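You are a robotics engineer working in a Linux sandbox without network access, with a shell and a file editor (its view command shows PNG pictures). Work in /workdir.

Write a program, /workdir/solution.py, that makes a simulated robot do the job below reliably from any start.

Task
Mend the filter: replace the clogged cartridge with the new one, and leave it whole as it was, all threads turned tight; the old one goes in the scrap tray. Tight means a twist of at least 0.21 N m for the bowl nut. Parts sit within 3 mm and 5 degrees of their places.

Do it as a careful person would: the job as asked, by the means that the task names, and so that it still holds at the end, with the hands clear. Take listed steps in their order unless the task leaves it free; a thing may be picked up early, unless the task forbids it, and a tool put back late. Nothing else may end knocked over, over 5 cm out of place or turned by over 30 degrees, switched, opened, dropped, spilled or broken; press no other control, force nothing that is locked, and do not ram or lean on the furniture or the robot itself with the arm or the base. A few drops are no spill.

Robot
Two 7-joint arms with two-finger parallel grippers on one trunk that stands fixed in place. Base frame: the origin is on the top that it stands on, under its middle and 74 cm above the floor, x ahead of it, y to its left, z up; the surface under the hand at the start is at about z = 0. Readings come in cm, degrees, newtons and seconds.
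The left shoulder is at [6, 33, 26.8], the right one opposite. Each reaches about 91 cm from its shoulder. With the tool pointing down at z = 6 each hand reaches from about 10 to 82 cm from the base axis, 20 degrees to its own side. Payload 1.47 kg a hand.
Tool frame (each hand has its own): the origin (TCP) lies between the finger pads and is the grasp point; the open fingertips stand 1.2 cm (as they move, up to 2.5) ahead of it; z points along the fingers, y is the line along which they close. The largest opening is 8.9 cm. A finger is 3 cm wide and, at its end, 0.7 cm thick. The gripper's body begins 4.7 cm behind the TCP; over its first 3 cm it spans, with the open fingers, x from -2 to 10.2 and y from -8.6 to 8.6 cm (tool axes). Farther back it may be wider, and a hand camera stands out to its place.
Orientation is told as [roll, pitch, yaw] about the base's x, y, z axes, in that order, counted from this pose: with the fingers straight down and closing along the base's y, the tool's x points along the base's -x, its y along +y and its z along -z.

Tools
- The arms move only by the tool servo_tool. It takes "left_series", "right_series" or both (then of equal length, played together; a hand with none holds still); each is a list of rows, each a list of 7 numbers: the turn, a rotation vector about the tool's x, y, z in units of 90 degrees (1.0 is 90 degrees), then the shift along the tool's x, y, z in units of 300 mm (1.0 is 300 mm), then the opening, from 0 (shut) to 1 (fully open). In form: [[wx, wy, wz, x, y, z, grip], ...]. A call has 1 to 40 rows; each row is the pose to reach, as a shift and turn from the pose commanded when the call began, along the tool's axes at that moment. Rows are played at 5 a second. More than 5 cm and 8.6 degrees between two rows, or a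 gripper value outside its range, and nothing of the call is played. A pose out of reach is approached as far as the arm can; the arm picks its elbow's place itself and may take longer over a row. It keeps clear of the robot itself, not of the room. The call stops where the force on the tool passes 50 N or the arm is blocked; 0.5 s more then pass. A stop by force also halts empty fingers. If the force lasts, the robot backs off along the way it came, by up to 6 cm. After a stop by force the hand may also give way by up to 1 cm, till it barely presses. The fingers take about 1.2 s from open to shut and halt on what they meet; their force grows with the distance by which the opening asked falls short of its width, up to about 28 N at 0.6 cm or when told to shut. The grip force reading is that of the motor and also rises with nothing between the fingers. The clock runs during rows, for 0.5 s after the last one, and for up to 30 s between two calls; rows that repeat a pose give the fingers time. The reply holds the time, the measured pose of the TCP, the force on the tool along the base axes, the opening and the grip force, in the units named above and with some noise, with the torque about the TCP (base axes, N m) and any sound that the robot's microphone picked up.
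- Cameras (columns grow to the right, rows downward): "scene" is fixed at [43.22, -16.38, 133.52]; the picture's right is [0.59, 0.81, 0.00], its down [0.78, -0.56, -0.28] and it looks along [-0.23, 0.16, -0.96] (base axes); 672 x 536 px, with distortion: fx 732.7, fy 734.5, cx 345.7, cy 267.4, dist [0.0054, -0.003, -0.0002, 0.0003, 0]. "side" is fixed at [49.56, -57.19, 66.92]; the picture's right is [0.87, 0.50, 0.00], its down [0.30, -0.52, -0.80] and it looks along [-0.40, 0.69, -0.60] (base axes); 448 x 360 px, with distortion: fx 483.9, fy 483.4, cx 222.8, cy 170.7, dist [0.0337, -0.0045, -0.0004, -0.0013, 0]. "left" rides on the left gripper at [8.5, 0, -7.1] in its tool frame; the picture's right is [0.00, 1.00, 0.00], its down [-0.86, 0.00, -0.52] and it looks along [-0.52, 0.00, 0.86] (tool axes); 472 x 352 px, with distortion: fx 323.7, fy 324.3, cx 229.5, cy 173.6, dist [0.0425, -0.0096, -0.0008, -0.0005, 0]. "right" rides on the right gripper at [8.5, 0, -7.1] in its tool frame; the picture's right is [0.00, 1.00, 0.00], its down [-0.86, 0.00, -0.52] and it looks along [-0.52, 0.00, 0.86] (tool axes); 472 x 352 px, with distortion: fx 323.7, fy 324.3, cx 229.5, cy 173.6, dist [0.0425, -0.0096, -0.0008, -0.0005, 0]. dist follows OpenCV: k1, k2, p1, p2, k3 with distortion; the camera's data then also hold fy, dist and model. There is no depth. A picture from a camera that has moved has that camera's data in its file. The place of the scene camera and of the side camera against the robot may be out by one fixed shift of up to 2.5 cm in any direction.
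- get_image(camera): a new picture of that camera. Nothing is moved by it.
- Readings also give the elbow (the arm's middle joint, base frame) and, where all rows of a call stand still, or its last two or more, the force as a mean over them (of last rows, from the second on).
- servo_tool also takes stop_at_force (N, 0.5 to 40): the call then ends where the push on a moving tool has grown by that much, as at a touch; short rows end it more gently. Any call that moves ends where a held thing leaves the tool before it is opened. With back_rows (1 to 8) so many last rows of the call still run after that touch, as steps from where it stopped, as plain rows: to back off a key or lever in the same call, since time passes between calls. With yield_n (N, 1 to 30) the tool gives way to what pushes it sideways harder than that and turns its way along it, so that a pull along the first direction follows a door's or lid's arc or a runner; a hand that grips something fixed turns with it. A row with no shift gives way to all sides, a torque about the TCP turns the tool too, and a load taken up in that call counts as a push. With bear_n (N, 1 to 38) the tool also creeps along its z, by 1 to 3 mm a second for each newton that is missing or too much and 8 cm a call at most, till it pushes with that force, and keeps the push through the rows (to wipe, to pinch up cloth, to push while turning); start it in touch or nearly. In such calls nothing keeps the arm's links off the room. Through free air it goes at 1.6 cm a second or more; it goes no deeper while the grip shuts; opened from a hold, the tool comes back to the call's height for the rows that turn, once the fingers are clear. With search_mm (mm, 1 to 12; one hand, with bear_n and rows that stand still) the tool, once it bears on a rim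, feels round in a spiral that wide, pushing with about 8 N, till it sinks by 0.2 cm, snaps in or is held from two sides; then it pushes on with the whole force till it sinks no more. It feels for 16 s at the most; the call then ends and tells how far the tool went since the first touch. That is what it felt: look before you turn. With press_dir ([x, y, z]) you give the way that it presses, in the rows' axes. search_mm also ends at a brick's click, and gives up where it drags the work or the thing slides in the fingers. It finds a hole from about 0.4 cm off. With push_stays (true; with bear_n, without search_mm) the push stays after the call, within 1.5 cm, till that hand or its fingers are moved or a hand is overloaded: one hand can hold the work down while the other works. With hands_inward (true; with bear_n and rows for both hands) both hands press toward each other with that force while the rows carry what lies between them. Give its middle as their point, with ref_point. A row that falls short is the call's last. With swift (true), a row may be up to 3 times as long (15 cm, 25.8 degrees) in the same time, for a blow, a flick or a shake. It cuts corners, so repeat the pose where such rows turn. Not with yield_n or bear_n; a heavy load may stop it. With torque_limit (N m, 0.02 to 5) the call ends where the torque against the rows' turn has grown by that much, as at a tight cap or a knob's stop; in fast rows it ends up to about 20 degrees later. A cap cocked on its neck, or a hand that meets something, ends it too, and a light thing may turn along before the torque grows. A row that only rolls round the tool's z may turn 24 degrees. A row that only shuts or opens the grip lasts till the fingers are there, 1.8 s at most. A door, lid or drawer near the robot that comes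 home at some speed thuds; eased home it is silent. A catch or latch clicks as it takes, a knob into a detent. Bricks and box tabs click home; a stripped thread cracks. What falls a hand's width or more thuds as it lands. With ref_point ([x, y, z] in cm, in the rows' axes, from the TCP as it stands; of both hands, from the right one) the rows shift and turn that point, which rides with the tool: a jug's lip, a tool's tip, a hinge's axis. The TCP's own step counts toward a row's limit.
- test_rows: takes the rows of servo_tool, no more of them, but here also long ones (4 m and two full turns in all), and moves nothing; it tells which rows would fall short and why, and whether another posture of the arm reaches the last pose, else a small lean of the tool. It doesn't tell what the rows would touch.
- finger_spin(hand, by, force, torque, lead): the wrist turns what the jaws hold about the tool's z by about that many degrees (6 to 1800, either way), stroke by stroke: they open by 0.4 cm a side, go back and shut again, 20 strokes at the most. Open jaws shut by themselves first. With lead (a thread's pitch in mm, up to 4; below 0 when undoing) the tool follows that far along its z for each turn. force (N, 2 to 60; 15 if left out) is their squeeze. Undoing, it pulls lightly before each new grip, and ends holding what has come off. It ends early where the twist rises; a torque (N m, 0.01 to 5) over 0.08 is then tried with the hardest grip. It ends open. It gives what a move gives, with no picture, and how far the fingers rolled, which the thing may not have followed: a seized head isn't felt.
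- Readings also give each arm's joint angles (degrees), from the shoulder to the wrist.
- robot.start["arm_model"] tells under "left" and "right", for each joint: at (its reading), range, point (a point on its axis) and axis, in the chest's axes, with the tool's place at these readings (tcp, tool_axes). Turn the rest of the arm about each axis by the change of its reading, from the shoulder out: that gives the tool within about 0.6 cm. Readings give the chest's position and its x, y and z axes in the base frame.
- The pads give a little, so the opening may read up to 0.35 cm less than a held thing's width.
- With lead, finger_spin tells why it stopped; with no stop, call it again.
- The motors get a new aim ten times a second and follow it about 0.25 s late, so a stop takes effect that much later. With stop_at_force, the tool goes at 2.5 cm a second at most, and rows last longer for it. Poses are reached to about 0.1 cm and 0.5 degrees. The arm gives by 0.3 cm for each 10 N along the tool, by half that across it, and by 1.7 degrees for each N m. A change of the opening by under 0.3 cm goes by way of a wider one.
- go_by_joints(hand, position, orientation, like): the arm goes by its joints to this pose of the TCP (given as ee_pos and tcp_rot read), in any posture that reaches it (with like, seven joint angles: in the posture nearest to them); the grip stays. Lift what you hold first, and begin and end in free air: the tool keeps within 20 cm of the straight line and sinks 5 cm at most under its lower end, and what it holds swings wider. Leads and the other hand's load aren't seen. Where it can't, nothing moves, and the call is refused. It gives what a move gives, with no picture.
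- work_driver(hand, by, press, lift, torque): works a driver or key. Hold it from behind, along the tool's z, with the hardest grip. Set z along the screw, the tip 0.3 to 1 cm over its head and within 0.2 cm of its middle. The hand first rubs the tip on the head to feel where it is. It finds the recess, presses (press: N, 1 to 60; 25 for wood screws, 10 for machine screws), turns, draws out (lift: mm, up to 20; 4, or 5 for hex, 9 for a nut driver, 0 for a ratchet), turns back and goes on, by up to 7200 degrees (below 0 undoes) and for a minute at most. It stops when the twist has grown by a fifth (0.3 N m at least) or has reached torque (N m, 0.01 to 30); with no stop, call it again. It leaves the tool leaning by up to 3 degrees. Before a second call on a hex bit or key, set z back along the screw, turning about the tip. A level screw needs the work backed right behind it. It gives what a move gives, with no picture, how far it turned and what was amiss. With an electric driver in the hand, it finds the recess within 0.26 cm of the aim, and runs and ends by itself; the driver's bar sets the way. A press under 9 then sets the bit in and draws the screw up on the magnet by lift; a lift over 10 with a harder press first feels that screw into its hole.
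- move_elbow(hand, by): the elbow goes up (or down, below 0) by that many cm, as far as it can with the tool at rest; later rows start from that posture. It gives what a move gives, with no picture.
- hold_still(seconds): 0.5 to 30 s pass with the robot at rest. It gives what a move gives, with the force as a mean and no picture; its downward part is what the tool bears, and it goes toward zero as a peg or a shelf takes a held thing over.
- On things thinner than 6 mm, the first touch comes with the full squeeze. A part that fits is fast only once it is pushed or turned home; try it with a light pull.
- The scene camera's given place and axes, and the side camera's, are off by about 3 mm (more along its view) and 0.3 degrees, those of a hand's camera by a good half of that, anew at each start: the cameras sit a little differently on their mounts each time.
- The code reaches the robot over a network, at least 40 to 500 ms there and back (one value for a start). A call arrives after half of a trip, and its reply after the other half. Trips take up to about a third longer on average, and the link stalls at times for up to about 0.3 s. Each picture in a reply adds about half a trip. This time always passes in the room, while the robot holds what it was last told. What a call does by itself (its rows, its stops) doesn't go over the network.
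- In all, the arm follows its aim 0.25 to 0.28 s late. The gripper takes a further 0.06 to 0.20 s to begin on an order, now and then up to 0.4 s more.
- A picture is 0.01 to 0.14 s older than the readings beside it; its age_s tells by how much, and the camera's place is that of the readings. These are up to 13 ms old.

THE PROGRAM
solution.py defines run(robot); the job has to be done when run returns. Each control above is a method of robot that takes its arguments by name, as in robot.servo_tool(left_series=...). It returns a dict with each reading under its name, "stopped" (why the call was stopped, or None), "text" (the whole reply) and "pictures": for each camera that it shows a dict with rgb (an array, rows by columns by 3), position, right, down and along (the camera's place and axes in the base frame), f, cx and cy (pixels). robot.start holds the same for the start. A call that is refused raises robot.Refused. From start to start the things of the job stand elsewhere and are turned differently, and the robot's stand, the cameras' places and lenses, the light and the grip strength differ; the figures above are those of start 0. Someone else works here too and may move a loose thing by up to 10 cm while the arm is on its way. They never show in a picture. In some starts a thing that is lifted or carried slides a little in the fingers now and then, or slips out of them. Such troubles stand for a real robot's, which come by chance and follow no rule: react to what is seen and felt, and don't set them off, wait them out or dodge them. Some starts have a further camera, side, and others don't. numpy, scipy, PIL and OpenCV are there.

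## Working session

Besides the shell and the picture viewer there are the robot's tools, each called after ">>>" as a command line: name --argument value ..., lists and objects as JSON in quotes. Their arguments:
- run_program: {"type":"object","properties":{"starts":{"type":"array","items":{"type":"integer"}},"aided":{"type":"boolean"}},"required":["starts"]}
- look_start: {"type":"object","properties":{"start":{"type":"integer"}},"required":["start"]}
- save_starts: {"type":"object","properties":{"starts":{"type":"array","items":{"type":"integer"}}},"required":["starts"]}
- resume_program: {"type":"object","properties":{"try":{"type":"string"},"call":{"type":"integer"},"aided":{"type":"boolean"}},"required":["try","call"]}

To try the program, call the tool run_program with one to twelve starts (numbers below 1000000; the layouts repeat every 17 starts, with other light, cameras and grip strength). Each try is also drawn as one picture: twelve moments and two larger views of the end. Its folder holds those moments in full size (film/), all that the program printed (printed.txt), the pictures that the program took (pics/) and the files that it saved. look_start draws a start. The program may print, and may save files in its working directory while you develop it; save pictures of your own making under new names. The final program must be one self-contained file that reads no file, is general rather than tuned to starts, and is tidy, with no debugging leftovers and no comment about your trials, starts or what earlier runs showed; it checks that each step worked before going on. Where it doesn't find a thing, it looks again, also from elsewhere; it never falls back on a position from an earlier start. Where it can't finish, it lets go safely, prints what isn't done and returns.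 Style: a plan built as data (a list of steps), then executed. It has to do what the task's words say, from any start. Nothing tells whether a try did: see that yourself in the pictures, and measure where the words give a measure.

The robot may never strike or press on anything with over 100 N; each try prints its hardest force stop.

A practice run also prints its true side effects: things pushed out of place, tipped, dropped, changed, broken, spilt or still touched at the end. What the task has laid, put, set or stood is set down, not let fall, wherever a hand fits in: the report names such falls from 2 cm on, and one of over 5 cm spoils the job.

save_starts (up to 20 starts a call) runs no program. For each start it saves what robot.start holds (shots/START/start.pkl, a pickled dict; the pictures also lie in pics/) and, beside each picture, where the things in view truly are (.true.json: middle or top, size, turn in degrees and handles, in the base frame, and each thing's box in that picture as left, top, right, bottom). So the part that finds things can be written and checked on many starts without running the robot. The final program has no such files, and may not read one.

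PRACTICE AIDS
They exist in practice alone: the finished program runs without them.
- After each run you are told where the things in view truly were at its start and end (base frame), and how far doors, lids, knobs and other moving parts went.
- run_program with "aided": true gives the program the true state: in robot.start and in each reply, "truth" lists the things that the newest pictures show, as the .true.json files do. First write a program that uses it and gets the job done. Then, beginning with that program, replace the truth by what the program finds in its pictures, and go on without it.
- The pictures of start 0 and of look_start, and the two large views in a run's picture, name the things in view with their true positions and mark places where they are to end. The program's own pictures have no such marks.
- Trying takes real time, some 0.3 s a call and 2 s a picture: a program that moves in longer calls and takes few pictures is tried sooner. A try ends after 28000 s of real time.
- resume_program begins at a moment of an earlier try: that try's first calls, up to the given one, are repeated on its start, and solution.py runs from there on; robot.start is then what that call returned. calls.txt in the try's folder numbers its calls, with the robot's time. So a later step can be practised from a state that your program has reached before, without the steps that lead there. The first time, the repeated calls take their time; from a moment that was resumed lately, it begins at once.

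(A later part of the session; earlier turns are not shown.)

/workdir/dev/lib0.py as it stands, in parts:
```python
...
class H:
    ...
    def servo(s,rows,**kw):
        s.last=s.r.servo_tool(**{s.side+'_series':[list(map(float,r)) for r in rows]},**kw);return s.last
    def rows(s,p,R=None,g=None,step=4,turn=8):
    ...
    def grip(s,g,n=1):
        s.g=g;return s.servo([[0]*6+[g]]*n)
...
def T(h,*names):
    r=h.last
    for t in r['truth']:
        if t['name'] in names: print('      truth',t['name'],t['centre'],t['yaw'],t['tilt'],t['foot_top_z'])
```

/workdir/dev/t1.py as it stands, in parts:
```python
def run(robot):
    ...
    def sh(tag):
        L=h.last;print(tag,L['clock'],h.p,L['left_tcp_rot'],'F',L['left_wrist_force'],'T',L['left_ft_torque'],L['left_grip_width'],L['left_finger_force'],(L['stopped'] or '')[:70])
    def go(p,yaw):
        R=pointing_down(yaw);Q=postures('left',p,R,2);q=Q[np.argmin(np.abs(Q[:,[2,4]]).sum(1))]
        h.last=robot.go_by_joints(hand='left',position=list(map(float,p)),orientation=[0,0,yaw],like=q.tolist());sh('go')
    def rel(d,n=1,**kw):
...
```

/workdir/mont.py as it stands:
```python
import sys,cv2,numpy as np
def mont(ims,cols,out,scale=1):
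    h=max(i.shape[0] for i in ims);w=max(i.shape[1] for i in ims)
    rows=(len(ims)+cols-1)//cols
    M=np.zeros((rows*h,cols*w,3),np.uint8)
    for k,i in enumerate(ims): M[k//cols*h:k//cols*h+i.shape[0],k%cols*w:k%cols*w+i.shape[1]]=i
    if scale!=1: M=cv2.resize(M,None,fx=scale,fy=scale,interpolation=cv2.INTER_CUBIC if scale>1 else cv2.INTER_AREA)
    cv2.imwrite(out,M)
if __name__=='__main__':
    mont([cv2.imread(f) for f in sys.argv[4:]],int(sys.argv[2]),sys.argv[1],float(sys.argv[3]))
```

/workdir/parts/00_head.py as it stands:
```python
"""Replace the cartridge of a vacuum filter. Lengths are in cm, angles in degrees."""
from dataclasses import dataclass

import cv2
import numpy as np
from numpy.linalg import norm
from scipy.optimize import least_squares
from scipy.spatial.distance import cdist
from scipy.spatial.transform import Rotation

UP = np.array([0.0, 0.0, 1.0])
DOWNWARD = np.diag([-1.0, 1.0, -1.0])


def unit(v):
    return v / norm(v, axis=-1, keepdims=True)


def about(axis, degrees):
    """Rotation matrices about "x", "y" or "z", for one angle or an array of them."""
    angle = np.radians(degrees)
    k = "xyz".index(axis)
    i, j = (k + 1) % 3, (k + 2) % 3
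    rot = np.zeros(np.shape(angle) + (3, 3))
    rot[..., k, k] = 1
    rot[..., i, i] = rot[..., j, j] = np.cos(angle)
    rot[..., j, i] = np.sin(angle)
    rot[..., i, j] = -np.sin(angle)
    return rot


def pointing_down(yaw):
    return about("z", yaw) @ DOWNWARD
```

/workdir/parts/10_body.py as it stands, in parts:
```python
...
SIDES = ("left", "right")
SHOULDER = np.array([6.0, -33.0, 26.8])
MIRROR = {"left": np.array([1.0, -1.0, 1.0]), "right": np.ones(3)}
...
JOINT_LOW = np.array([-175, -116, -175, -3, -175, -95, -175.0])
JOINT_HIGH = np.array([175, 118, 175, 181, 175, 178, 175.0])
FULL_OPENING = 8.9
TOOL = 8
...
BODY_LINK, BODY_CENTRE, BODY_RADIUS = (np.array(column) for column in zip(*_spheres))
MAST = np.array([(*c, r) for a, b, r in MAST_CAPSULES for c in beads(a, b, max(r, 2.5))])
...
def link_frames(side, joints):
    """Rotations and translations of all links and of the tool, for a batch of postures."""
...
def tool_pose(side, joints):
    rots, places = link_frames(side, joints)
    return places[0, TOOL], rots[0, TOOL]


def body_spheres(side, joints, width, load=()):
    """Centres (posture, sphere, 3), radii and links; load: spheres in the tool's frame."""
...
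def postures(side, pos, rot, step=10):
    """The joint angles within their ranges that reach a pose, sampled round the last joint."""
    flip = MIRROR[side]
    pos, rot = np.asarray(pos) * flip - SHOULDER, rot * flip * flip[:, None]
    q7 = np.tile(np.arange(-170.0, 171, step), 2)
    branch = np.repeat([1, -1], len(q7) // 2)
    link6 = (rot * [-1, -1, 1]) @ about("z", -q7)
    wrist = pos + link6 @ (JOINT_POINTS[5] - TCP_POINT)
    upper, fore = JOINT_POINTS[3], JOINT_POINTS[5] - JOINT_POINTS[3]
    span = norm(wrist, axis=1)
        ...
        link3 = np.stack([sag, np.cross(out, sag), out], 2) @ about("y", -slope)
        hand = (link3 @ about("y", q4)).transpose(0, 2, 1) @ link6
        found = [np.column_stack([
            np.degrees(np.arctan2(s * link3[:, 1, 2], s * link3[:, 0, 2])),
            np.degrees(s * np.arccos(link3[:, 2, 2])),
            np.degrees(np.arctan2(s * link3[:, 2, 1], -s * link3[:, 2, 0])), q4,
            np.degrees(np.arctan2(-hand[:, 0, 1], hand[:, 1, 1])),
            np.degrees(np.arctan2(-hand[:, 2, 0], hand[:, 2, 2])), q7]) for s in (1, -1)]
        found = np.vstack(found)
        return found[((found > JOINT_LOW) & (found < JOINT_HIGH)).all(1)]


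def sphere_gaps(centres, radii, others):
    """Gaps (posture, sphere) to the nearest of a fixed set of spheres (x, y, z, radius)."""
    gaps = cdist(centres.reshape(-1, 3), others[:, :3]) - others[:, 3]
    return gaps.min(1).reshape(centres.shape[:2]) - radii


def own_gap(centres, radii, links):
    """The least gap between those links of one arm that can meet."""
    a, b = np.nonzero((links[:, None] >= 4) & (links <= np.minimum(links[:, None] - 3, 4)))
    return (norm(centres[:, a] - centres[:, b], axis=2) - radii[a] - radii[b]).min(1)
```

```bash
cd /workdir; head -14 runs/012_start1/printed.txt | cut -c1-130
```

```text
off 309.5 [45.02 11.17 12.95] [0.0, 0.1, 89.9] F [-1.1, 0.6, -0.4] T [0.02, 0.01, 0.05] 5.62 27.2 
down 313.2 [44.95 11.11 11.35] [0.0, 0.2, 89.9] F [1.6, -3.0, -0.9] T [0.01, 0.0, 0.04] 5.62 27.4 
      truth filter bowl [45.0, 11.1, 8.2] -180.0 0 [5.0, 11.3]
off 315.4 [45.04 11.27 12.96] [0.0, 0.1, 89.9] F [0.4, 0.9, -0.2] T [0.0, -0.03, 0.01] 5.62 27.0 
down 319.1 [45.01 11.09 11.34] [0.0, 0.2, 89.8] F [0.0, -2.8, -1.1] T [-0.01, 0.0, 0.01] 5.62 26.9 
      truth filter bowl [45.0, 11.1, 8.2] 180.0 0 [5.0, 11.3]
off 321.2 [44.98 10.97 12.96] [0.0, 0.1, 89.9] F [-0.4, -0.3, -1.6] T [0.01, 0.01, -0.02] 5.62 26.4 
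down 326.6 [45.03 10.93 10.34] [0.0, 0.1, 89.9] F [-0.2, 0.5, 1.3] T [0.01, -0.03, -0.03] 5.62 27.8 stopped in row 24 (left hand):
      truth filter bowl [45.0, 10.9, 7.2] -180.0 0 [4.0, 10.3]
      truth filter bowl [45.0, 11.0, 7.2] -180.0 0 [4.0, 10.3]
go 330.5 [39.94 22.04 15.98] [0.0, 0.1, 89.9] F [0.3, -0.9, 0.8] T [-0.03, 0.0, 0.0] 8.86 0.0 
go 333.0 [40.03 22.    5.99] [0.2, 0.0, 90.0] F [0.0, 0.2, 0.5] T [0.01, -0.04, 0.01] 4.88 0.0 
nut 335.1 [39.97 21.95  2.79] [0.1, 0.0, 90.0] F [0.9, 0.3, 0.2] T [-0.02, -0.01, -0.02] 4.88 0.0 
grip 336.4 [39.95 21.95  2.76] [0.1, 0.0, 90.0] F [0.8, 0.3, -0.3] T [-0.05, 0.01, 0.01] 2.88 27.0 
```

```bash
cd /workdir; tail -1 runs/012_start1/calls.txt
python3 - <<'E'
s=open('dev/t1.py').read()
s=s[:s.index("    h.g=0\n")]+'''
    def turn(a,n=1,dz=0,hold=0,**kw):
        h.servo([[0,0,a/90*min(k,n)/n,0,0,dz/30*min(k,n)/n,h.g] for k in range(1,n+1+hold)],**kw)
    h.grip(0);sh('grip')
    for k in range(5): turn(-3,hold=3);sh('undo3')
    turn(-90,5);sh('undo90');T(h,'bowl nut')
    turn(150,7,torque_limit=.12);sh('fast');T(h,'bowl nut')
    h.last=robot.hold_still(seconds=1);sh('hold');h.last=robot.hold_still(seconds=1);sh('hold')
    turn(-60,5);sh('undo');T(h,'bowl nut')
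    turn(80,27,torque_limit=.3);sh('slow');T(h,'bowl nut')
    h.last=robot.hold_still(seconds=1);sh('hold');h.last=robot.hold_still(seconds=1);sh('hold')
    for k in range(24):
        turn(3,hold=3);sh('more')
        ex=[l for l in h.last['text'].split('\\n') if not l.startswith(('left','right_','chest','clock'))]
        if ex: print(ex)
    T(h,'bowl nut')
'''
open('dev/t1.py','w').write(s)
E
cat parts/00* parts/10* dev/lib0.py dev/t1.py > solution.py
```

```text
164 536.3 s get_image
```

>>> resume_program --try "runs/012_start1" --call 164 --aided true

```text
start 1: the program ran to its end; ended at 596 s after 38 calls; force stops 0; side effects: vf nut is still touched; picture: runs/013_start1/film.png
truly, at the start (base frame, cm): new cartridge middle [20.5, 7.3, 2.8], turned 99.0 degrees; filter bowl middle [45.0, 11.0, 7.2], turned -180.0 degrees; bowl nut middle [45.0, 11.0, 11.2], turned -180.0 degrees; clogged cartridge middle [45.0, 11.0, 6.8], turned 180.0 degrees; scrap top [67.0, 10.0, 0.4], turned 180.0 degrees; vacuum filter leaflet middle [57.3, -23.8, 13.3], turned -170.0 degrees; scrap tray middle [67.0, 10.0, 1.8], turned 180.0 degrees
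truly, at the end (base frame, cm): new cartridge middle [45.0, 11.0, 6.8], turned 100.0 degrees; filter bowl middle [45.0, 11.0, 7.2], turned 180.0 degrees; bowl nut middle [45.0, 11.0, 11.2], turned -151.0 degrees; clogged cartridge middle [67.0, 9.9, 3.2], turned 179.0 degrees; scrap top [67.0, 10.0, 0.4], turned 180.0 degrees; scrap tray middle [67.0, 10.0, 1.8], turned 180.0 degrees; vacuum filter leaflet middle [57.3, -23.8, 13.3], turned -170.0 degrees
12] 2.88 28.0 
more 564.3 [44.95 11.05 13.13] [-0.1, 0.1, 126.0] F [1.2, 1.4, 0.6] T [0.02, 0.11, 0.32] 2.88 28.1 
more 565.6 [44.95 11.05 13.12] [-0.1, 0.1, 123.2] F [1.3, -1.0, 0.4] T [-0.11, -0.05, 0.35] 2.88 28.0 
more 567.0 [44.96 11.05 13.12] [-0.2, 0.1, 120.3] F [0.8, 0.0, 0.8] T [0.01, 0.18, 0.35] 2.88 28.0 
more 568.4 [44.96 11.06 13.12] [-0.1, 0.1, 117.5] F [-2.8, 1.1, 1.7] T [0.0, -0.02, 0.13] 2.88 27.8 
more 569.7 [44.96 11.06 13.12] [-0.1, 0.2, 114.5] F [1.6, 0.2, -0.3] T [0.03, 0.04, 0.45] 2.94 27.8 
more 571.1 [44.96 11.07 13.12] [-0.1, 0.2, 111.3] F [-1.2, 0.6, 0.4] T [-0.03, 0.0, 0.52] 2.94 27.9 
more 572.4 [44.97 11.08 13.12] [-0.1, 0.2, 108.6] F [1.5, -0.6, 0.8] T [0.1, 0.03, 0.43] 2.94 28.1 
more 573.8 [44.97 11.08 13.12] [-0.1, 0.2, 105.5] F [0.4, 0.4, 0.5] T [0.04, 0.32, 0.44] 2.94 27.8 
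more 575.1 [44.97 11.1  13.12] [-0.1, 0.2, 102.6] F [1.4, -0.5, 0.6] T [0.02, -0.05, 0.38] 2.94 27.9 
more 576.5 [44.98 11.09 13.12] [-0.1, 0.0, 99.4] F [-1.4, 0.6, 1.3] T [0.09, 0.04, 0.4] 2.96 28.1 
more 577.9 [44.98 11.12 13.12] [-0.1, 0.1, 96.1] F [1.2, 0.1, -0.2] T [0.07, 0.06, 0.34] 2.96 28.1 
more 579.2 [44.99 11.13 13.12] [-0.1, 0.1, 93.4] F [1.4, -0.2, -0.1] T [0.07, -0.07, 0.28] 3.0 27.7 
more 580.6 [44.99 11.14 13.12] [-0.2, 0.0, 90.4] F [3.4, 0.9, 0.3] T [-0.01, 0.05, 0.31] 3.0 28.1 
more 582.0 [44.99 11.13 13.12] [-0.4, 0.0, 87.5] F [0.9, 2.2, 0.7] T [-0.03, -0.01, 0.18] 3.0 28.1 
more 583.3 [44.99 11.12 13.12] [-0.5, -0.1, 84.2] F [2.8, 1.5, 0.2] T [-0.03, 0.24, 0.19] 2.94 28.3 
more 584.7 [45.   11.08 13.12] [-0.2, -0.1, 81.2] F [1.8, 1.3, 1.2] T [0.08, -0.07, 0.12] 2.94 27.7 
more 586.0 [45.   11.   13.12] [-0.4, -0.1, 78.0] F [2.9, -0.9, -0.1] T [-0.11, -0.18, 0.23] 2.9 27.9 
more 587.4 [45.02 11.04 13.13] [-0.2, -0.1, 75.3] F [-0.6, -0.4, 0.2] T [-0.17, -0.34, 0.2] 2.91 27.4 
more 588.8 [45.03 11.07 13.12] [-0.1, -0.1, 72.7] F [0.9, 1.6, -0.1] T [-0.14, -0.27, 0.38] 2.94 28.0 
more 590.1 [45.01 11.02 13.11] [-0.2, -0.2, 69.4] F [3.3, 0.0, 0.4] T [-0.15, -0.28, 0.32] 2.97 27.6 
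more 591.5 [45.03 11.06 13.11] [-0.2, -0.2, 66.4] F [2.8, -0.2, 0.4] T [-0.07, 0.05, 0.3] 2.97 27.6 
more 592.9 [45.03 11.07 13.1 ] [-0.3, -0.2, 63.6] F [2.0, -0.9, -0.1] T [-0.16, -0.21, 0.26] 3.0 28.0 
more 594.2 [45.03 11.06 13.1 ] [-0.3, -0.2, 60.4] F [1.0, 2.5, 0.0] T [-0.06, -0.2, 0.25] 3.0 27.7 
more 595.6 [45.02 11.03 13.1 ] [-0.1, -0.1, 57.1] F [5.0, -1.2, 0.5] T [0.1, 0.21, 0.12] 3.0 27.8 
      truth bowl nut [45.0, 11.0, 11.2] -151.0 0 [10.3, 12.0]
```

```bash
cd /workdir; head -24 runs/013_start1/printed.txt | cut -c1-170
```

```text
grip 537.7 [44.95 11.07 13.14] [0.2, 0.1, 121.5] F [1.5, -0.9, 0.2] T [0.13, -0.23, 0.0] 2.88 27.7 
undo3 539.1 [44.95 11.07 13.14] [0.2, 0.1, 124.2] F [-1.3, 0.2, 0.7] T [-0.01, -0.21, -0.11] 2.88 27.5 
undo3 540.4 [44.95 11.07 13.14] [0.2, 0.1, 127.1] F [-0.2, 1.2, 1.8] T [0.03, 0.26, -0.04] 2.88 27.8 
undo3 541.8 [44.94 11.06 13.14] [0.1, 0.1, 130.0] F [0.8, -0.7, 0.6] T [-0.03, -0.21, -0.17] 2.88 28.0 
undo3 543.2 [44.94 11.06 13.14] [0.1, 0.1, 133.0] F [-0.7, -0.3, 0.5] T [-0.09, 0.05, 0.01] 2.88 28.2 
undo3 544.5 [44.93 11.06 13.14] [0.0, 0.1, 136.4] F [-0.6, -0.5, 0.4] T [0.07, -0.06, -0.08] 2.88 27.2 
undo90 546.1 [44.94 10.94 13.16] [0.0, 0.1, -133.3] F [-0.4, -2.9, 0.4] T [0.01, -0.01, -0.03] 2.88 27.5 
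      truth bowl nut [45.0, 11.0, 11.2] -29.0 0 [10.3, 12.1]
fast 547.7 [44.95 11.02 13.13] [0.0, 0.0, 146.8] F [-0.1, -0.8, -0.1] T [0.01, 0.05, -0.03] 2.88 27.4 stopped in row 6 (left hand): the torque grew by the amount asked; t
      truth bowl nut [45.0, 11.0, 11.2] -108.0 0 [10.3, 12.0]
hold 549.2 [44.95 11.02 13.13] [0.0, 0.0, 146.8] F [-0.2, -0.6, 1.0] T [0.01, -0.03, 0.05] 2.88 27.5 
hold 550.8 [44.95 11.02 13.13] [0.0, 0.0, 146.8] F [-0.5, -0.6, -0.1] T [0.0, -0.02, 0.01] 2.88 27.5 
undo 552.3 [44.94 10.95 13.16] [0.0, 0.0, -153.3] F [0.1, -0.8, 0.2] T [0.03, -0.04, 0.03] 2.88 28.0 
      truth bowl nut [45.0, 11.0, 11.2] -49.0 0 [10.3, 12.1]
slow 559.8 [44.95 11.05 13.13] [-0.1, 0.1, 128.6] F [0.6, -0.2, -0.3] T [0.05, 0.25, -0.11] 2.88 27.9 stopped in row 27 (left hand): the torque grew by the amount asked; 
      truth bowl nut [45.0, 11.0, 11.2] -127.0 0 [10.3, 12.0]
hold 561.4 [44.95 11.05 13.12] [-0.1, 0.0, 128.7] F [1.6, -1.9, 0.2] T [-0.02, -0.04, -0.07] 2.88 28.0 
hold 562.9 [44.95 11.05 13.13] [-0.1, 0.0, 128.8] F [0.8, 0.1, 0.4] T [-0.14, -0.11, 0.12] 2.88 28.0 
more 564.3 [44.95 11.05 13.13] [-0.1, 0.1, 126.0] F [1.2, 1.4, 0.6] T [0.02, 0.11, 0.32] 2.88 28.1 
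more 565.6 [44.95 11.05 13.12] [-0.1, 0.1, 123.2] F [1.3, -1.0, 0.4] T [-0.11, -0.05, 0.35] 2.88 28.0 
more 567.0 [44.96 11.05 13.12] [-0.2, 0.1, 120.3] F [0.8, 0.0, 0.8] T [0.01, 0.18, 0.35] 2.88 28.0 
more 568.4 [44.96 11.06 13.12] [-0.1, 0.1, 117.5] F [-2.8, 1.1, 1.7] T [0.0, -0.02, 0.13] 2.88 27.8 
more 569.7 [44.96 11.06 13.12] [-0.1, 0.2, 114.5] F [1.6, 0.2, -0.3] T [0.03, 0.04, 0.45] 2.94 27.8 
more 571.1 [44.96 11.07 13.12] [-0.1, 0.2, 111.3] F [-1.2, 0.6, 0.4] T [-0.03, 0.0, 0.52] 2.94 27.9 
```

```bash
cd /workdir; python3 - <<'E'
import pickle,glob,cv2
from mont import mont
ims=[]
for f,(x,y) in (('011_start1/p_02',(130,90)),('011_start1/p_04',(130,152)),('005_start1/p_11',(130,70)),('011_start1/p_08',(130,152)),('005_start1/p_03',(130,152)),('005_start1/p_19',(130,80)),('011_start1/p_06',(130,70)),('012_start1/p_02',(130,70))):
    d=pickle.load(open(f'runs/{f}.pkl','rb'));im=d['pic']['rgb'][y:y+200,x:x+200,::-1].copy()
    ims.append(im)
mont(ims,4,'v/a.png',2.4)
E
```

```text
(no output)
```

View /workdir/v/a.png

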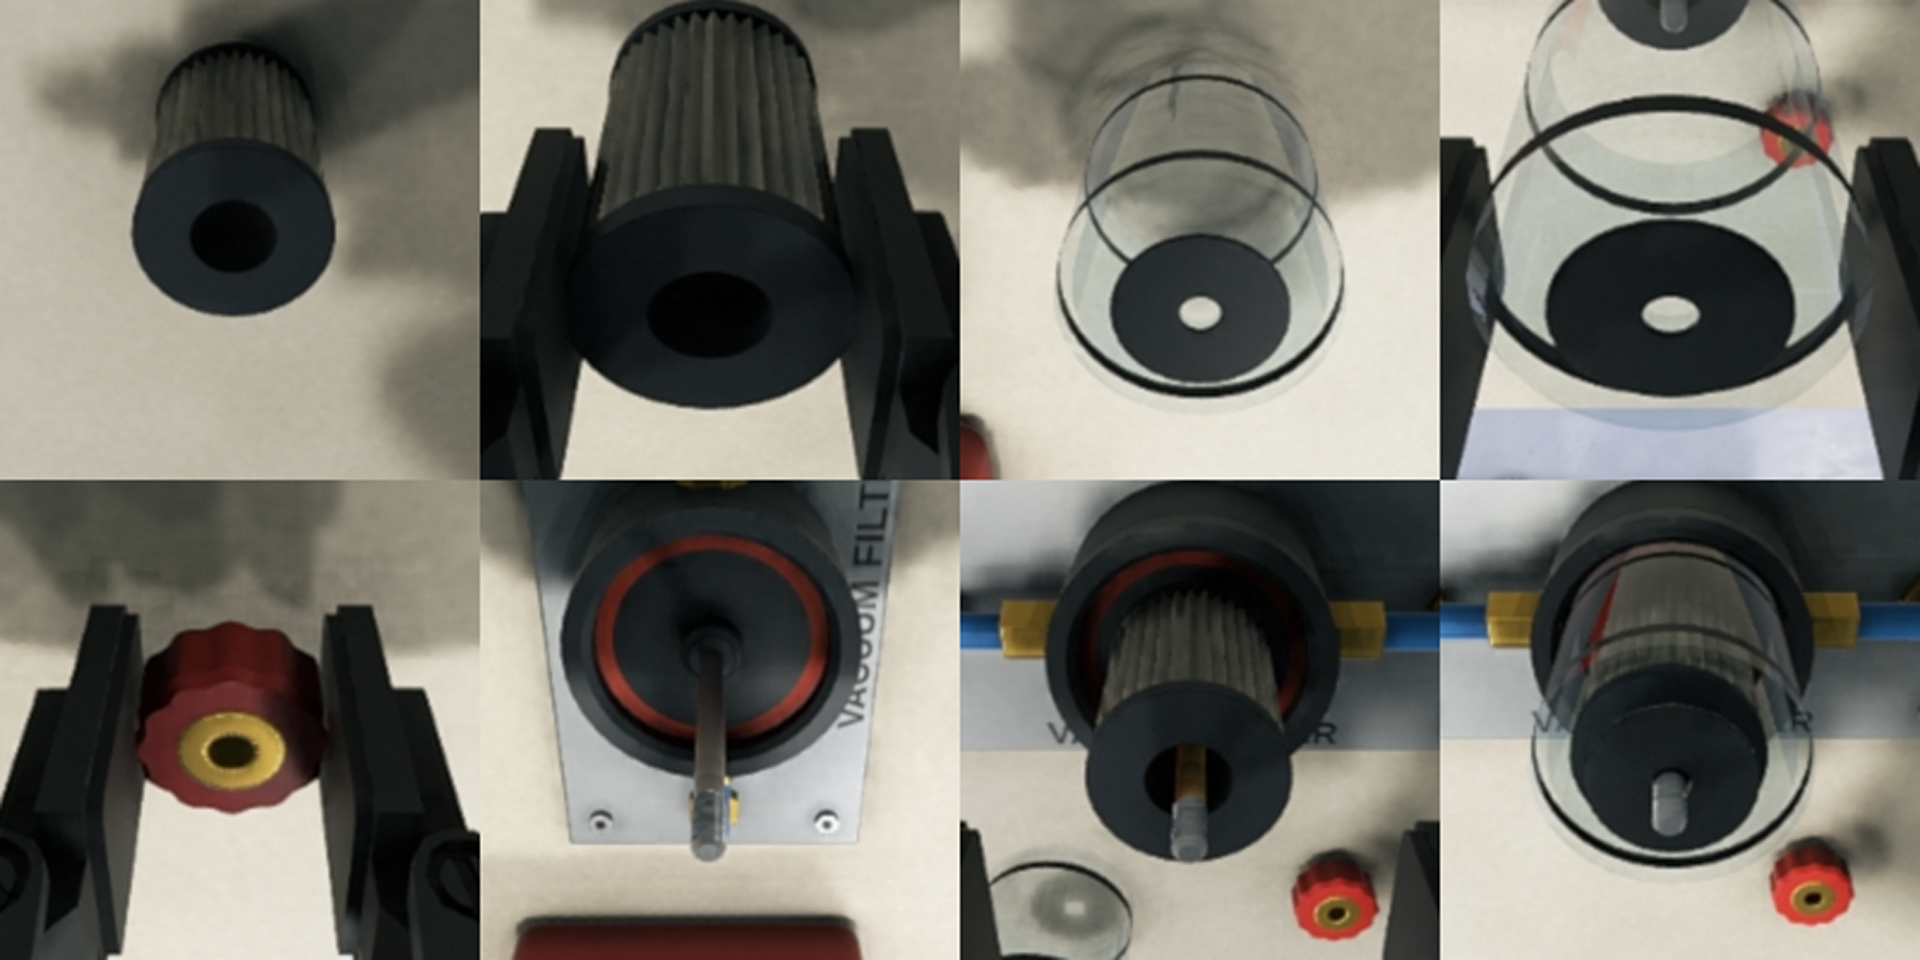

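```bash
cd /workdir; python3 - <<'E'
s=open('parts/10_body.py').read()
s=s.replace('''    """The joint angles within their ranges that reach a pose, sampled round the last joint."""''','''    """Joint angles that reach a pose, sampled round the last joint; NaN where there are none."""''')
s=s.replace('''        found = np.vstack(found)
        return found[((found > JOINT_LOW) & (found < JOINT_HIGH)).all(1)]
''','''    return np.vstack(found)


def joint_slack(joints):
    """Degrees from each joint to the nearer end of its range."""
    return np.minimum(joints - JOINT_LOW, JOINT_HIGH - joints)
''')
open('parts/10_body.py','w').write(s)
s=open('parts/00_head.py').read()
s=s.replace('from dataclasses import dataclass\n','import heapq\nfrom dataclasses import dataclass\n')
s+='''def heading(degrees):
    return about("z", degrees)[..., 0]


def bearing(v):
    return float(np.degrees(np.arctan2(v[1], v[0])))


def angle_between(a, b):
    return float(np.degrees(np.arccos(np.clip(np.dot(a, b), -1, 1))))


def tipping(a, b):
    """The least rotation that takes direction a to direction b."""
    return Rotation.align_vectors([b], [a])[0].as_matrix()


def at_height(point, z):
    return np.array([point[0], point[1], z], float)


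class Setback(Exception):
    """Something did not work out; the step may be tried again."""


'''
open('parts/00_head.py','w').write(s)
E
cat > parts/20_room.py <<'E'
# ---------------------------------------------------------------- the things on the bench

@dataclass(frozen=True)
class Part:
    name: str
    radius: float
    height: float
    seat: float         # height of its foot when it is in the filter
    grip: float         # height of the TCP over its middle when it is held
    opening: float      # how far the fingers open to pass it


NUT = Part("bowl nut", 1.5, 1.78, 10.27, 1.9, 5.0)
BOWL = Part("filter bowl", 2.78, 6.27, 4.0, 3.1, 8.2)
OLD = Part("clogged cartridge", 2.0, 5.5, 4.0, 2.75, 6.6)
NEW = Part("new cartridge", 2.0, 5.5, 4.0, 2.75, 6.6)

ROD_TOP = 11.65
THREAD_START = 10.87    # height of the nut's foot where its thread begins to bite
THREAD_PITCH = 0.1
TRAY_HALF = np.array([8.5, 6.5])
TRAY_HEIGHT, TRAY_FLOOR = 3.5, 0.4
PLATE_HALF, PLATE_TOP = np.array([9.5, 5.0]), 0.4
SHEET_WIDTH, SHEET_RISE, SHEET_RUN, SHEET_DEPTH = 42.0, 26.5, 14.0, 19.3
BENCH_LOW, BENCH_HIGH = np.array([-70, -30]), np.array([70, 60])    # from the plate bolted to it


@dataclass
class Pose:
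    """Where a round part is: its middle, and its axis from foot to top."""
    centre: np.ndarray
    axis: np.ndarray

    def carried(self, pos, rot):
        return Pose(pos + rot @ self.centre, rot @ self.axis)

    def seen_from(self, pos, rot):
        return Pose(rot.T @ (self.centre - pos), rot.T @ self.axis)


@dataclass
class Site:
    """A place and a direction on the bench top."""
    origin: np.ndarray
    yaw: float

    def to_base(self, points):
        return self.origin + np.asarray(points, float) @ about("z", self.yaw).T

    def to_local(self, points):
        return (points - self.origin) @ about("z", self.yaw)

    def covers(self, points, half):
        return (np.abs(self.to_local(points)[..., :2]) < half).all(-1)

    def box(self, centre, half, lean=0.0, rounding=0.0):
        return Solid(self.to_base(centre), about("z", self.yaw) @ about("x", lean), np.array(half), rounding)


@dataclass
class Solid:
    """A box that is grown and rounded about its z; with no width it is a cylinder."""
    centre: np.ndarray
    rot: np.ndarray
    half: np.ndarray
    rounding: float

    def gaps(self, points):
        d = np.abs((points - self.centre) @ self.rot) - self.half
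        side = norm(np.maximum(d[..., :2], 0), axis=-1) + np.minimum(d[..., :2].max(-1), 0) - self.rounding
        inside = np.minimum(np.maximum(side, d[..., 2]), 0)
        return np.hypot(np.maximum(side, 0), np.maximum(d[..., 2], 0)) + inside


class Room:
    """What has been seen of the bench."""

    def __init__(self):
        self.plate = self.tray = self.leaflet = None
        self.fitted = {NUT, BOWL, OLD}
        self.loose = {}

    def place_of(self, part):
        return Pose(at_height(self.plate.origin, part.seat + part.height / 2), UP)

    def floor_at(self, points):
        floor = np.zeros(np.shape(points)[:-1])
        for site, half, z in ((self.tray, TRAY_HALF, TRAY_FLOOR), (self.plate, PLATE_HALF, PLATE_TOP)):
            if site:
                floor = np.where(site.covers(points, half), z, floor)
        return floor

    def edge_gap(self, points):
        local = self.plate.to_local(points)[..., :2]
        return np.minimum(local - BENCH_LOW, BENCH_HIGH - local).min(-1)

    def solids(self, ignore=None):
        solids, poses = [], dict(self.loose)
        if self.plate:
            poses.update({part: self.place_of(part) for part in self.fitted})
            if ignore in self.fitted:
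                poses = self.loose
            solids += [self.plate.box((0, BENCH_HIGH[1] + 20, 0), (200, 20, 200)),
                       self.plate.box((0, 0, 2.35), (0, 0, 2.35), rounding=3.4),
                       self.plate.box((0, 0, 1.6), (8.2, 0.9, 1.6))]
            if ignore not in self.fitted:
                solids.append(self.plate.box((0, 0, ROD_TOP / 2), (0, 0, ROD_TOP / 2), rounding=0.3))
        if self.tray:
            x, y, z = *TRAY_HALF, TRAY_HEIGHT / 2
            solids += [self.tray.box((s * (x - 0.2), 0, z), (0.2, y, z)) for s in (-1, 1)]
            solids += [self.tray.box((0, s * (y - 0.2), z), (x, 0.2, z)) for s in (-1, 1)]
        if self.leaflet:
            wide = SHEET_WIDTH / 2 + 1
            solids += [self.leaflet.box((0, SHEET_RUN / 2, SHEET_RISE / 2),
                                        (wide, np.hypot(SHEET_RUN, SHEET_RISE) / 2, 1),
                                        lean=bearing((SHEET_RUN, SHEET_RISE))),
                       self.leaflet.box((0, SHEET_DEPTH - 5, 10), (wide, 5, 10)),
                       self.leaflet.box((0, SHEET_DEPTH / 2, 0), (wide, SHEET_DEPTH / 2, 1))]
        return solids + [Solid(pose.centre, tipping(UP, pose.axis), np.array([0, 0, part.height / 2]), part.radius)
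                         for part, pose in poses.items() if part != ignore]

    def gaps(self, points, ignore=None):
        gaps = np.full(np.shape(points)[:-1], 99.0)
        for solid in self.solids(ignore):
            gaps = np.minimum(gaps, solid.gaps(points))
        return gaps


E
cat > parts/40_arm.py <<'E'
# ---------------------------------------------------------------- planning and moving an arm

# Gaps are told for: the robot to itself, the arm to the room, the hand to things, the hand to the top.
LEAST_GAPS = np.array([1.2, 2.0, 0.3, -0.3])
TRAVEL_GAPS = np.array([2.5, 3.0, 2.0, 2.0])
EASY_GAPS = np.array([4.5, 6.0, 2.5, -0.3])


@dataclass
class Stance:
    """A way of the arm to pass through a few tool poses that lie close together."""
    cost: float
    poses: list
    joints: np.ndarray


class Link:
    """The line to the robot, with its latest readings."""

    def __init__(self, robot):
        self.robot, self.reading = robot, dict(robot.start)

    def call(self, control, **arguments):
        try:
            reply = getattr(self.robot, control)(**arguments)
        except self.robot.Refused as refusal:
            raise Setback(f"{control} was refused: {refusal}") from None
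        self.reading.update(reply)
        return reply

    def read(self, side, name):
        return np.array(self.reading[f"{side}_{name}"], float)

    def spheres(self, side):
        centres, radii, _ = body_spheres(side, self.read(side, "joint angles"), self.read(side, "grip_width"))
        return np.c_[centres[0], radii]


class Arm:
    def __init__(self, link, room, side):
        self.link, self.room, self.side = link, room, side
        self.other_side = SIDES[1 - SIDES.index(side)]
        self.aim = self.pos, self.rot
        self.opening = min(self.width, FULL_OPENING)
        self.held = self.hold = None    # the part in the fingers, and its pose in the tool's frame

    pos = property(lambda self: self.link.read(self.side, "ee_pos"))
    joints = property(lambda self: self.link.read(self.side, "joint angles"))
    width = property(lambda self: float(self.link.read(self.side, "grip_width")))
    force = property(lambda self: self.link.read(self.side, "wrist_force"))
    twist = property(lambda self: self.link.read(self.side, "ft_torque")[2])

    @property
    def rot(self):
        return Rotation.from_euler("xyz", self.link.read(self.side, "tcp_rot"), degrees=True).as_matrix() @ DOWNWARD

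    def load(self):
        """Spheres round the held part, in the tool's frame."""
        if not self.held:
            return []
        reach = max(self.held.height / 2 - 0.8 * self.held.radius, 0)
        return [(*(self.hold.centre + s * reach * self.hold.axis), 1.1 * self.held.radius) for s in (-1, 1)]

    def gaps(self, joints, width, load=(), ignore=None, alone=False):
        """The four gaps of each posture; alone counts only the column of the other arm."""
        centres, radii, links = body_spheres(self.side, joints, width, load)
        other = self.link.spheres(self.other_side)
        other = np.vstack([other[:(BODY_LINK < 2).sum()] if alone else other, MAST])
        own = own_gap(centres, radii, links)
        centres, radii, hand = centres[:, links >= 2], radii[links >= 2], links[links >= 2] == TOOL
        room, top = self.room.gaps(centres, ignore) - radii, centres[..., 2] - radii
        return np.column_stack([np.minimum(own, sphere_gaps(centres, radii, other).min(1) + 0.5),
                                np.minimum(room, top)[:, ~hand].min(1),
                                room[:, hand].min(1), top[:, hand].min(1)])

    def stance(self, choices, width, ignore=None, spin=0, alone=False):
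        """The easiest of the choices (lists of tool poses), with room to roll by spin; or None."""
        joints = np.concatenate([np.stack([postures(self.side, *pose) for pose in poses], 1) for poses in choices])
        choice = np.repeat(np.arange(len(choices)), len(joints) // len(choices))
        if spin:
            rolls = np.outer(np.linspace(0, -spin, 7)[1:] * MIRROR[self.side][1], np.eye(7)[6])
            joints = np.concatenate([joints, joints[:, -1:] + rolls], 1)
        slack = joint_slack(joints).min(1)
        fit = (slack > 6).all(1) & (np.ptp(joints[..., :6], axis=1) < 90).all(1)
        joints, choice, slack = joints[fit], choice[fit], slack[fit]
        if not len(joints):
            return None
        elbow_axis = link_frames(self.side, joints[:, -1])[0][:, 3, 2, 1]
        cost = (4 * elbow_axis ** 2 + 1.5 * (1 - np.cos(np.radians(joints[:, -1, [2, 4]]))) @ [0.5, 1]
                + (np.maximum(1 - slack / [30, 25, 30, 15, 30, 25, 70], 0) ** 2).sum(1) * 4
                + norm(joints[:, 0] - self.joints, axis=1) / 250)
        best = None
        for batch in np.array_split(np.argsort(cost), 1 + len(cost) // 50):
            if best and cost[batch[0]] >= best.cost:
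                break
            gaps = self.gaps(joints[batch].reshape(-1, 7), width, (), ignore, alone)
            gaps = gaps.reshape(len(batch), -1, 4).min(1)
            total = cost[batch] + np.maximum(EASY_GAPS - gaps, 0) ** 2 @ [0.6, 0.2, 1.0, 0]
            total[(gaps < LEAST_GAPS).any(1)] = np.inf
            k = total.argmin()
            if total[k] < (best.cost if best else np.inf):
                best = Stance(total[k], choices[choice[batch[k]]], joints[batch[k]])
        return best

    def waypoints(self, start, goal):
        """Postures for a route to pass through: over its ends, between them, and scattered."""
        rng = np.random.default_rng(0)
        nodes = []
        for share in (0, 0.25, 0.5, 0.75, 1):
            between = start + share * (goal - start)
            pos, rot = tool_pose(self.side, between)
            outward = unit(at_height(pos - SHOULDER * MIRROR[self.side], 0))
            for rise in (0, 3, 6, 10, 15, 21, 28, 36):
                for out in (0, 6, 14):
                    found = postures(self.side, pos + rise * UP + out * outward, rot, 5)
                    away = np.nan_to_num(norm(found - between, axis=1), nan=np.inf)
                    if away.min() < np.inf and rise + out:
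                        nodes += [np.r_[found[away.argmin(), :6], roll] for roll in {start[6], goal[6], between[6]}]
        for spread in (15, 30, 50):
            nodes += list(start + rng.random((120, 7)) * (goal - start) + rng.normal(0, spread, (120, 7)))
        nodes = np.array(nodes)
        return nodes[(joint_slack(nodes) > 5).all(1)]

    def route(self, goal):
        """Postures that lead to the goal along clear straight lines in joint space."""
        start, load = self.joints, self.load()
        ends = np.array([start, goal])
        end_gaps = self.gaps(ends, self.width, load)
        upright = max(-0.75, link_frames(self.side, ends)[0][:, TOOL, 2, 2].max() + 0.15) if load else 0.3

        def clear(joints):
            away = cdist(joints, ends, "chebyshev")[..., None]
            need = np.minimum(TRAVEL_GAPS, (end_gaps - 0.4 + 0.03 * away).min(1))
            level = link_frames(self.side, joints)[0][:, TOOL, 2, 2] < upright
            return (self.gaps(joints, self.width, load) >= need).all(1) & level

        def passable(a, b):
            line = np.linspace(a, b, 3 + int(np.abs(b - a).max() / 2))
            return clear(line[2::5]).all() and clear(line).all()

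        if passable(start, goal):
            return [start, goal]
        nodes = self.waypoints(start, goal)
        nodes = np.vstack([ends, nodes[clear(nodes)]])
        lengths = cdist(nodes, nodes, w=[1, 1.5, 0.7, 1, 0.5, 0.5, 0.2])
        queue, parent = [(0.0, 0.0, 0, 0)], {}
        for _ in range(20000):
            if not queue or 1 in parent:
                break
            _, length, node, before = heapq.heappop(queue)
            if node in parent or (node and not passable(nodes[before], nodes[node])):
                continue
            parent[node] = before
            for k in set(range(len(nodes))) - set(parent):
                so_far = length + lengths[node, k] + 5
                heapq.heappush(queue, (so_far + 1.3 * lengths[k, 1], so_far, k, node))
        if 1 not in parent:
            raise Setback(f"no clear way for the {self.side} arm")
        path = [1]
        while path[-1]:
            path.append(parent[path[-1]])
        return list(nodes[path[::-1]])

    def travel(self, goal):
        path = self.route(goal)
        for a, b in zip(path, path[1:]):
            self.swing(a, b)

    def swing(self, start, goal):
        """One straight line in joint space, cut up so that the robot has no reason for a detour."""
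        track = link_frames(self.side, np.linspace(start, goal, 15))[1][:, TOOL]
        bulge = norm(track - np.linspace(track[0], track[-1], 15), axis=1).max()
        if bulge > 12 or track[:, 2].min() < track[[0, -1], 2].min() - 3 or np.abs(goal - start).max() > 150:
            self.swing(start, (start + goal) / 2)
            self.swing((start + goal) / 2, goal)
            return
        pos, rot = tool_pose(self.side, goal)
        angles = Rotation.from_matrix(rot @ DOWNWARD).as_euler("xyz", degrees=True)
        reply = self.link.call("go_by_joints", hand=self.side, position=pos.tolist(),
                               orientation=angles.tolist(), like=goal.tolist())
        if self.moved(reply, pos, rot):
            raise Setback(f"the {self.side} arm was stopped: {reply['stopped']}")

    def moved(self, reply, pos, rot):
        """Keeps track of the aim and the held part after a move; tells whether it was stopped."""
        short = "out of reach" in reply["text"]
        self.aim = (self.pos, self.rot) if reply["stopped"] or short else (pos, rot)
        if self.held and self.width < min(2 * self.held.radius, self.held.height) - 0.7:
            part, self.held = self.held, None
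            raise Setback(f"the {part.name} slipped out of the fingers")
        if short and norm(self.pos - pos) > 0.3:
            raise Setback(f"the {self.side} arm fell short")
        return bool(reply["stopped"])

    def play(self, poses, **options):
        """Plays tool poses (position, rotation, opening) as rows; tells whether they were stopped."""
        pos, rot = self.aim
        rows = [[*(Rotation.from_matrix(rot.T @ r).as_rotvec(degrees=True) / 90).tolist(),
                 *(rot.T @ (p - pos) / 30).tolist(), float(opening / FULL_OPENING)] for p, r, opening in poses]
        reply = self.link.call("servo_tool", **{f"{self.side}_series": rows}, **options)
        self.opening = poses[-1][2]
        return self.moved(reply, *poses[-1][:2])

    def line(self, pos, rot=None, step=2.0, turn=6.0, **options):
        """Moves the tool straight to a pose, by so much a row; tells whether it was stopped."""
        start, start_rot = self.aim
        swing = Rotation.from_matrix(start_rot.T @ (start_rot if rot is None else rot)).as_rotvec()
        count = int(np.clip(np.ceil(max(norm(pos - start) / step, np.degrees(norm(swing)) / turn)), 1, 40))
        return self.play([(start + (pos - start) * share, start_rot @ Rotation.from_rotvec(swing * share).as_matrix(),
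                           self.opening) for share in np.arange(1, count + 1) / count], **options)

    def shift(self, by, **options):
        return self.line(self.aim[0] + by, **options)

    def roll(self, degrees, rise=0.0, turn=22.0, **options):
        """Turns about the tool's z, clockwise as seen from behind the hand."""
        return self.line(self.aim[0] + rise * UP, self.aim[1] @ about("z", degrees), turn=turn, **options)

    def settle(self, pos, rot=None, within=0.05):
        """Goes to a pose close by and trims away what the joints' play leaves over."""
        self.line(pos, rot, step=0.6, stop_at_force=8)
        for _ in range(4):
            miss = pos - self.pos
            if norm(miss * [1, 1, 0.4]) < within or norm(miss) > 0.6:
                break
            self.shift(0.7 * miss)

    def open_to(self, opening):
        if opening:
            self.held = None
        self.play([(*self.aim, opening)])


E
cat > dev/feas.py <<'E'
import pickle,json,time,sys
src=''.join(open(f'/workdir/parts/{f}').read() for f in ('00_head.py','10_body.py','20_room.py','40_arm.py'))
exec(src)
np.set_printoptions(precision=1,suppress=True,linewidth=200)
class Fake: pass
for i in range(17):
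    s=pickle.load(open(f'shots/{i}/start.pkl','rb'));r=Fake();r.start=s
    th={t['name']:t for t in json.load(open(f'shots/{i}/pics/000_scene.true.json'))['things']}
    room=Room();room.plate=Site(at_height(th['bowl nut']['centre'],0),th['bowl nut']['yaw']);room.tray=Site(at_height(th['scrap']['top'],0),th['scrap']['yaw'])
    room.loose[NEW]=Pose(np.array(th['new cartridge']['centre']),UP)
    L=th.get('vacuum filter leaflet')
    if L: room.leaflet=Site(at_height(L['centre'],0)-about('z',L['yaw'])@[0,9.65,0],L['yaw'])
    link=Link(r)
    for name,c,zs,w,ig,spin in (('nut',room.plate.origin,(17,13),4.5,NUT,150),('bowl',room.plate.origin,(20,10.2),8.2,BOWL,0),('tray',room.tray.origin,(13,5.9),6.6,OLD,0),('new',room.loose[NEW].centre,(11,5.5),6.6,NEW,0)):
        out=f'{i} {name:4} '
        for side in SIDES:
            arm=Arm(link,room,side);az=bearing(c-SHOULDER*MIRROR[side]);t=time.time()
            st=arm.stance([[(at_height(c,z),pointing_down(az+y)) for z in zs] for y in range(0,360,10)],w,ig,spin,alone=True)
            out+=f'| {side[0]} '+('-' if not st else f'{st.cost:.1f} {st.joints[1].round().astype(int)} {arm.gaps(st.joints,w,(),ig,True).min(0)[0]:.1f}' if st.cost>2 else f'{st.cost:.1f}')+' '
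        if name!='bowl' or i in(3,4,9,12): print(out)
E
time python3 dev/feas.py
```

```text
0 nut  | l 0.3 | r 0.8 
0 tray | l 0.4 | r 4.6 [ 142  -24  -66  160  142  -37 -100] 7.5 
0 new  | l 6.2 [134 -27 -45 170 146 -35 -80] 2.9 | r 1.4 
1 nut  | l 1.1 | r 0.8 
1 tray | l 0.5 | r - 
1 new  | l 0.3 | r 0.3 
2 nut  | l 2.2 [ 61 -54   0 174   0  59 -40] 7.4 | r 0.8 
2 tray | l 0.8 | r 0.5 
2 new  | l 4.7 [ 96 -23 -61 162 143 -35 100] 6.4 | r 0.4 
3 nut  | l 0.7 | r 6.6 [106 -47 -46 163 142 -60  10] 3.8 
3 bowl | l 0.4 | r 5.1 [ 97 -36 -45 163 146 -48 100] 4.5 
3 tray | l 1.3 | r 0.6 
3 new  | l - | r 0.4 
4 nut  | l 0.3 | r 4.4 [ 54 -82 -47 174 -46  87 100] 6.8 
4 bowl | l 0.3 | r 4.9 [ 84 -33 -55 158 144 -48 100] 7.3 
4 tray | l 0.3 | r 0.5 
4 new  | l - | r 4.7 [ 43 -17 -74 156 149 -33 100] 8.7 
5 nut  | l 1.2 | r 0.8 
5 tray | l 0.5 | r - 
5 new  | l 2.6 [  68   10  -45  141   14   33 -100] 16.2 | r 1.7 
6 nut  | l 1.2 | r 0.8 
6 tray | l 0.4 | r - 
6 new  | l 2.3 [  51  -31  -35  174  -30   36 -110] 7.5 | r 0.3 
7 nut  | l 0.8 | r 0.7 
7 tray | l 0.8 | r - 
7 new  | l 4.7 [ 83 -23 -63 162 142 -35  10] 5.1 | r 0.3 
8 nut  | l 0.3 | r 4.4 [ 54 -82 -47 174 -46  87 100] 6.8 
8 tray | l 0.3 | r 0.5 
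8 new  | l - | r 3.6 [-21 -40 -50 175 -46  43 100] 6.9 
9 nut  | l 6.2 [ 107 -101  -51  174  -52  105  -40] 5.0 | r 2.0 
9 bowl | l 5.1 [121 -34 -49 161 145 -48 100] 5.5 | r 0.2 
9 tray | l 0.6 | r 0.6 
9 new  | l 4.9 [108 -17 -74 156 149 -33  60] 5.2 | r 0.3 
10 nut  | l 1.1 | r 0.8 
10 tray | l 0.5 | r - 
10 new  | l 1.2 | r 0.2 
11 nut  | l 0.4 | r 4.4 [ 54 -82 -47 174 -46  87 100] 6.8 
11 tray | l 0.3 | r 0.5 
11 new  | l - | r 4.8 [ 56 -17 -77 155 148 -33  80] 7.9 
12 nut  | l 4.7 [  85   -8    0  144    0   45 -100] 1.8 | r 5.0 [ 84 -30   0 162   0  48  90] 1.8 
12 bowl | l 0.8 | r 0.9 
12 tray | l 4.7 [ 150  -25  -58  163  143  -36 -100] 5.6 | r 0.7 
12 new  | l 0.3 | r 5.6 [-149   24 -123  164 -144  -35  100] 5.1 
13 nut  | l 0.4 | r 1.6 
13 tray | l 0.4 | r 3.3 [ 104  -40  -50  174  -45   44 -100] 7.4 
13 new  | l 1.0 | r 0.3 
14 nut  | l 0.7 | r 6.6 [106 -47 -46 163 142 -60  10] 3.8 
14 tray | l 1.3 | r 0.6 
14 new  | l - | r 4.6 [ 41 -23 -65 161 142 -35 100] 7.1 
15 nut  | l 1.5 | r 0.8 
15 tray | l 0.6 | r - 
15 new  | l 0.5 | r 0.3 
16 nut  | l 0.7 | r 6.6 [106 -47 -46 163 142 -60  10] 3.8 
16 tray | l 1.3 | r 0.6 
16 new  | l - | r 0.3 
real	0m9.444s
user	0m8.941s
sys	0m0.531s
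```

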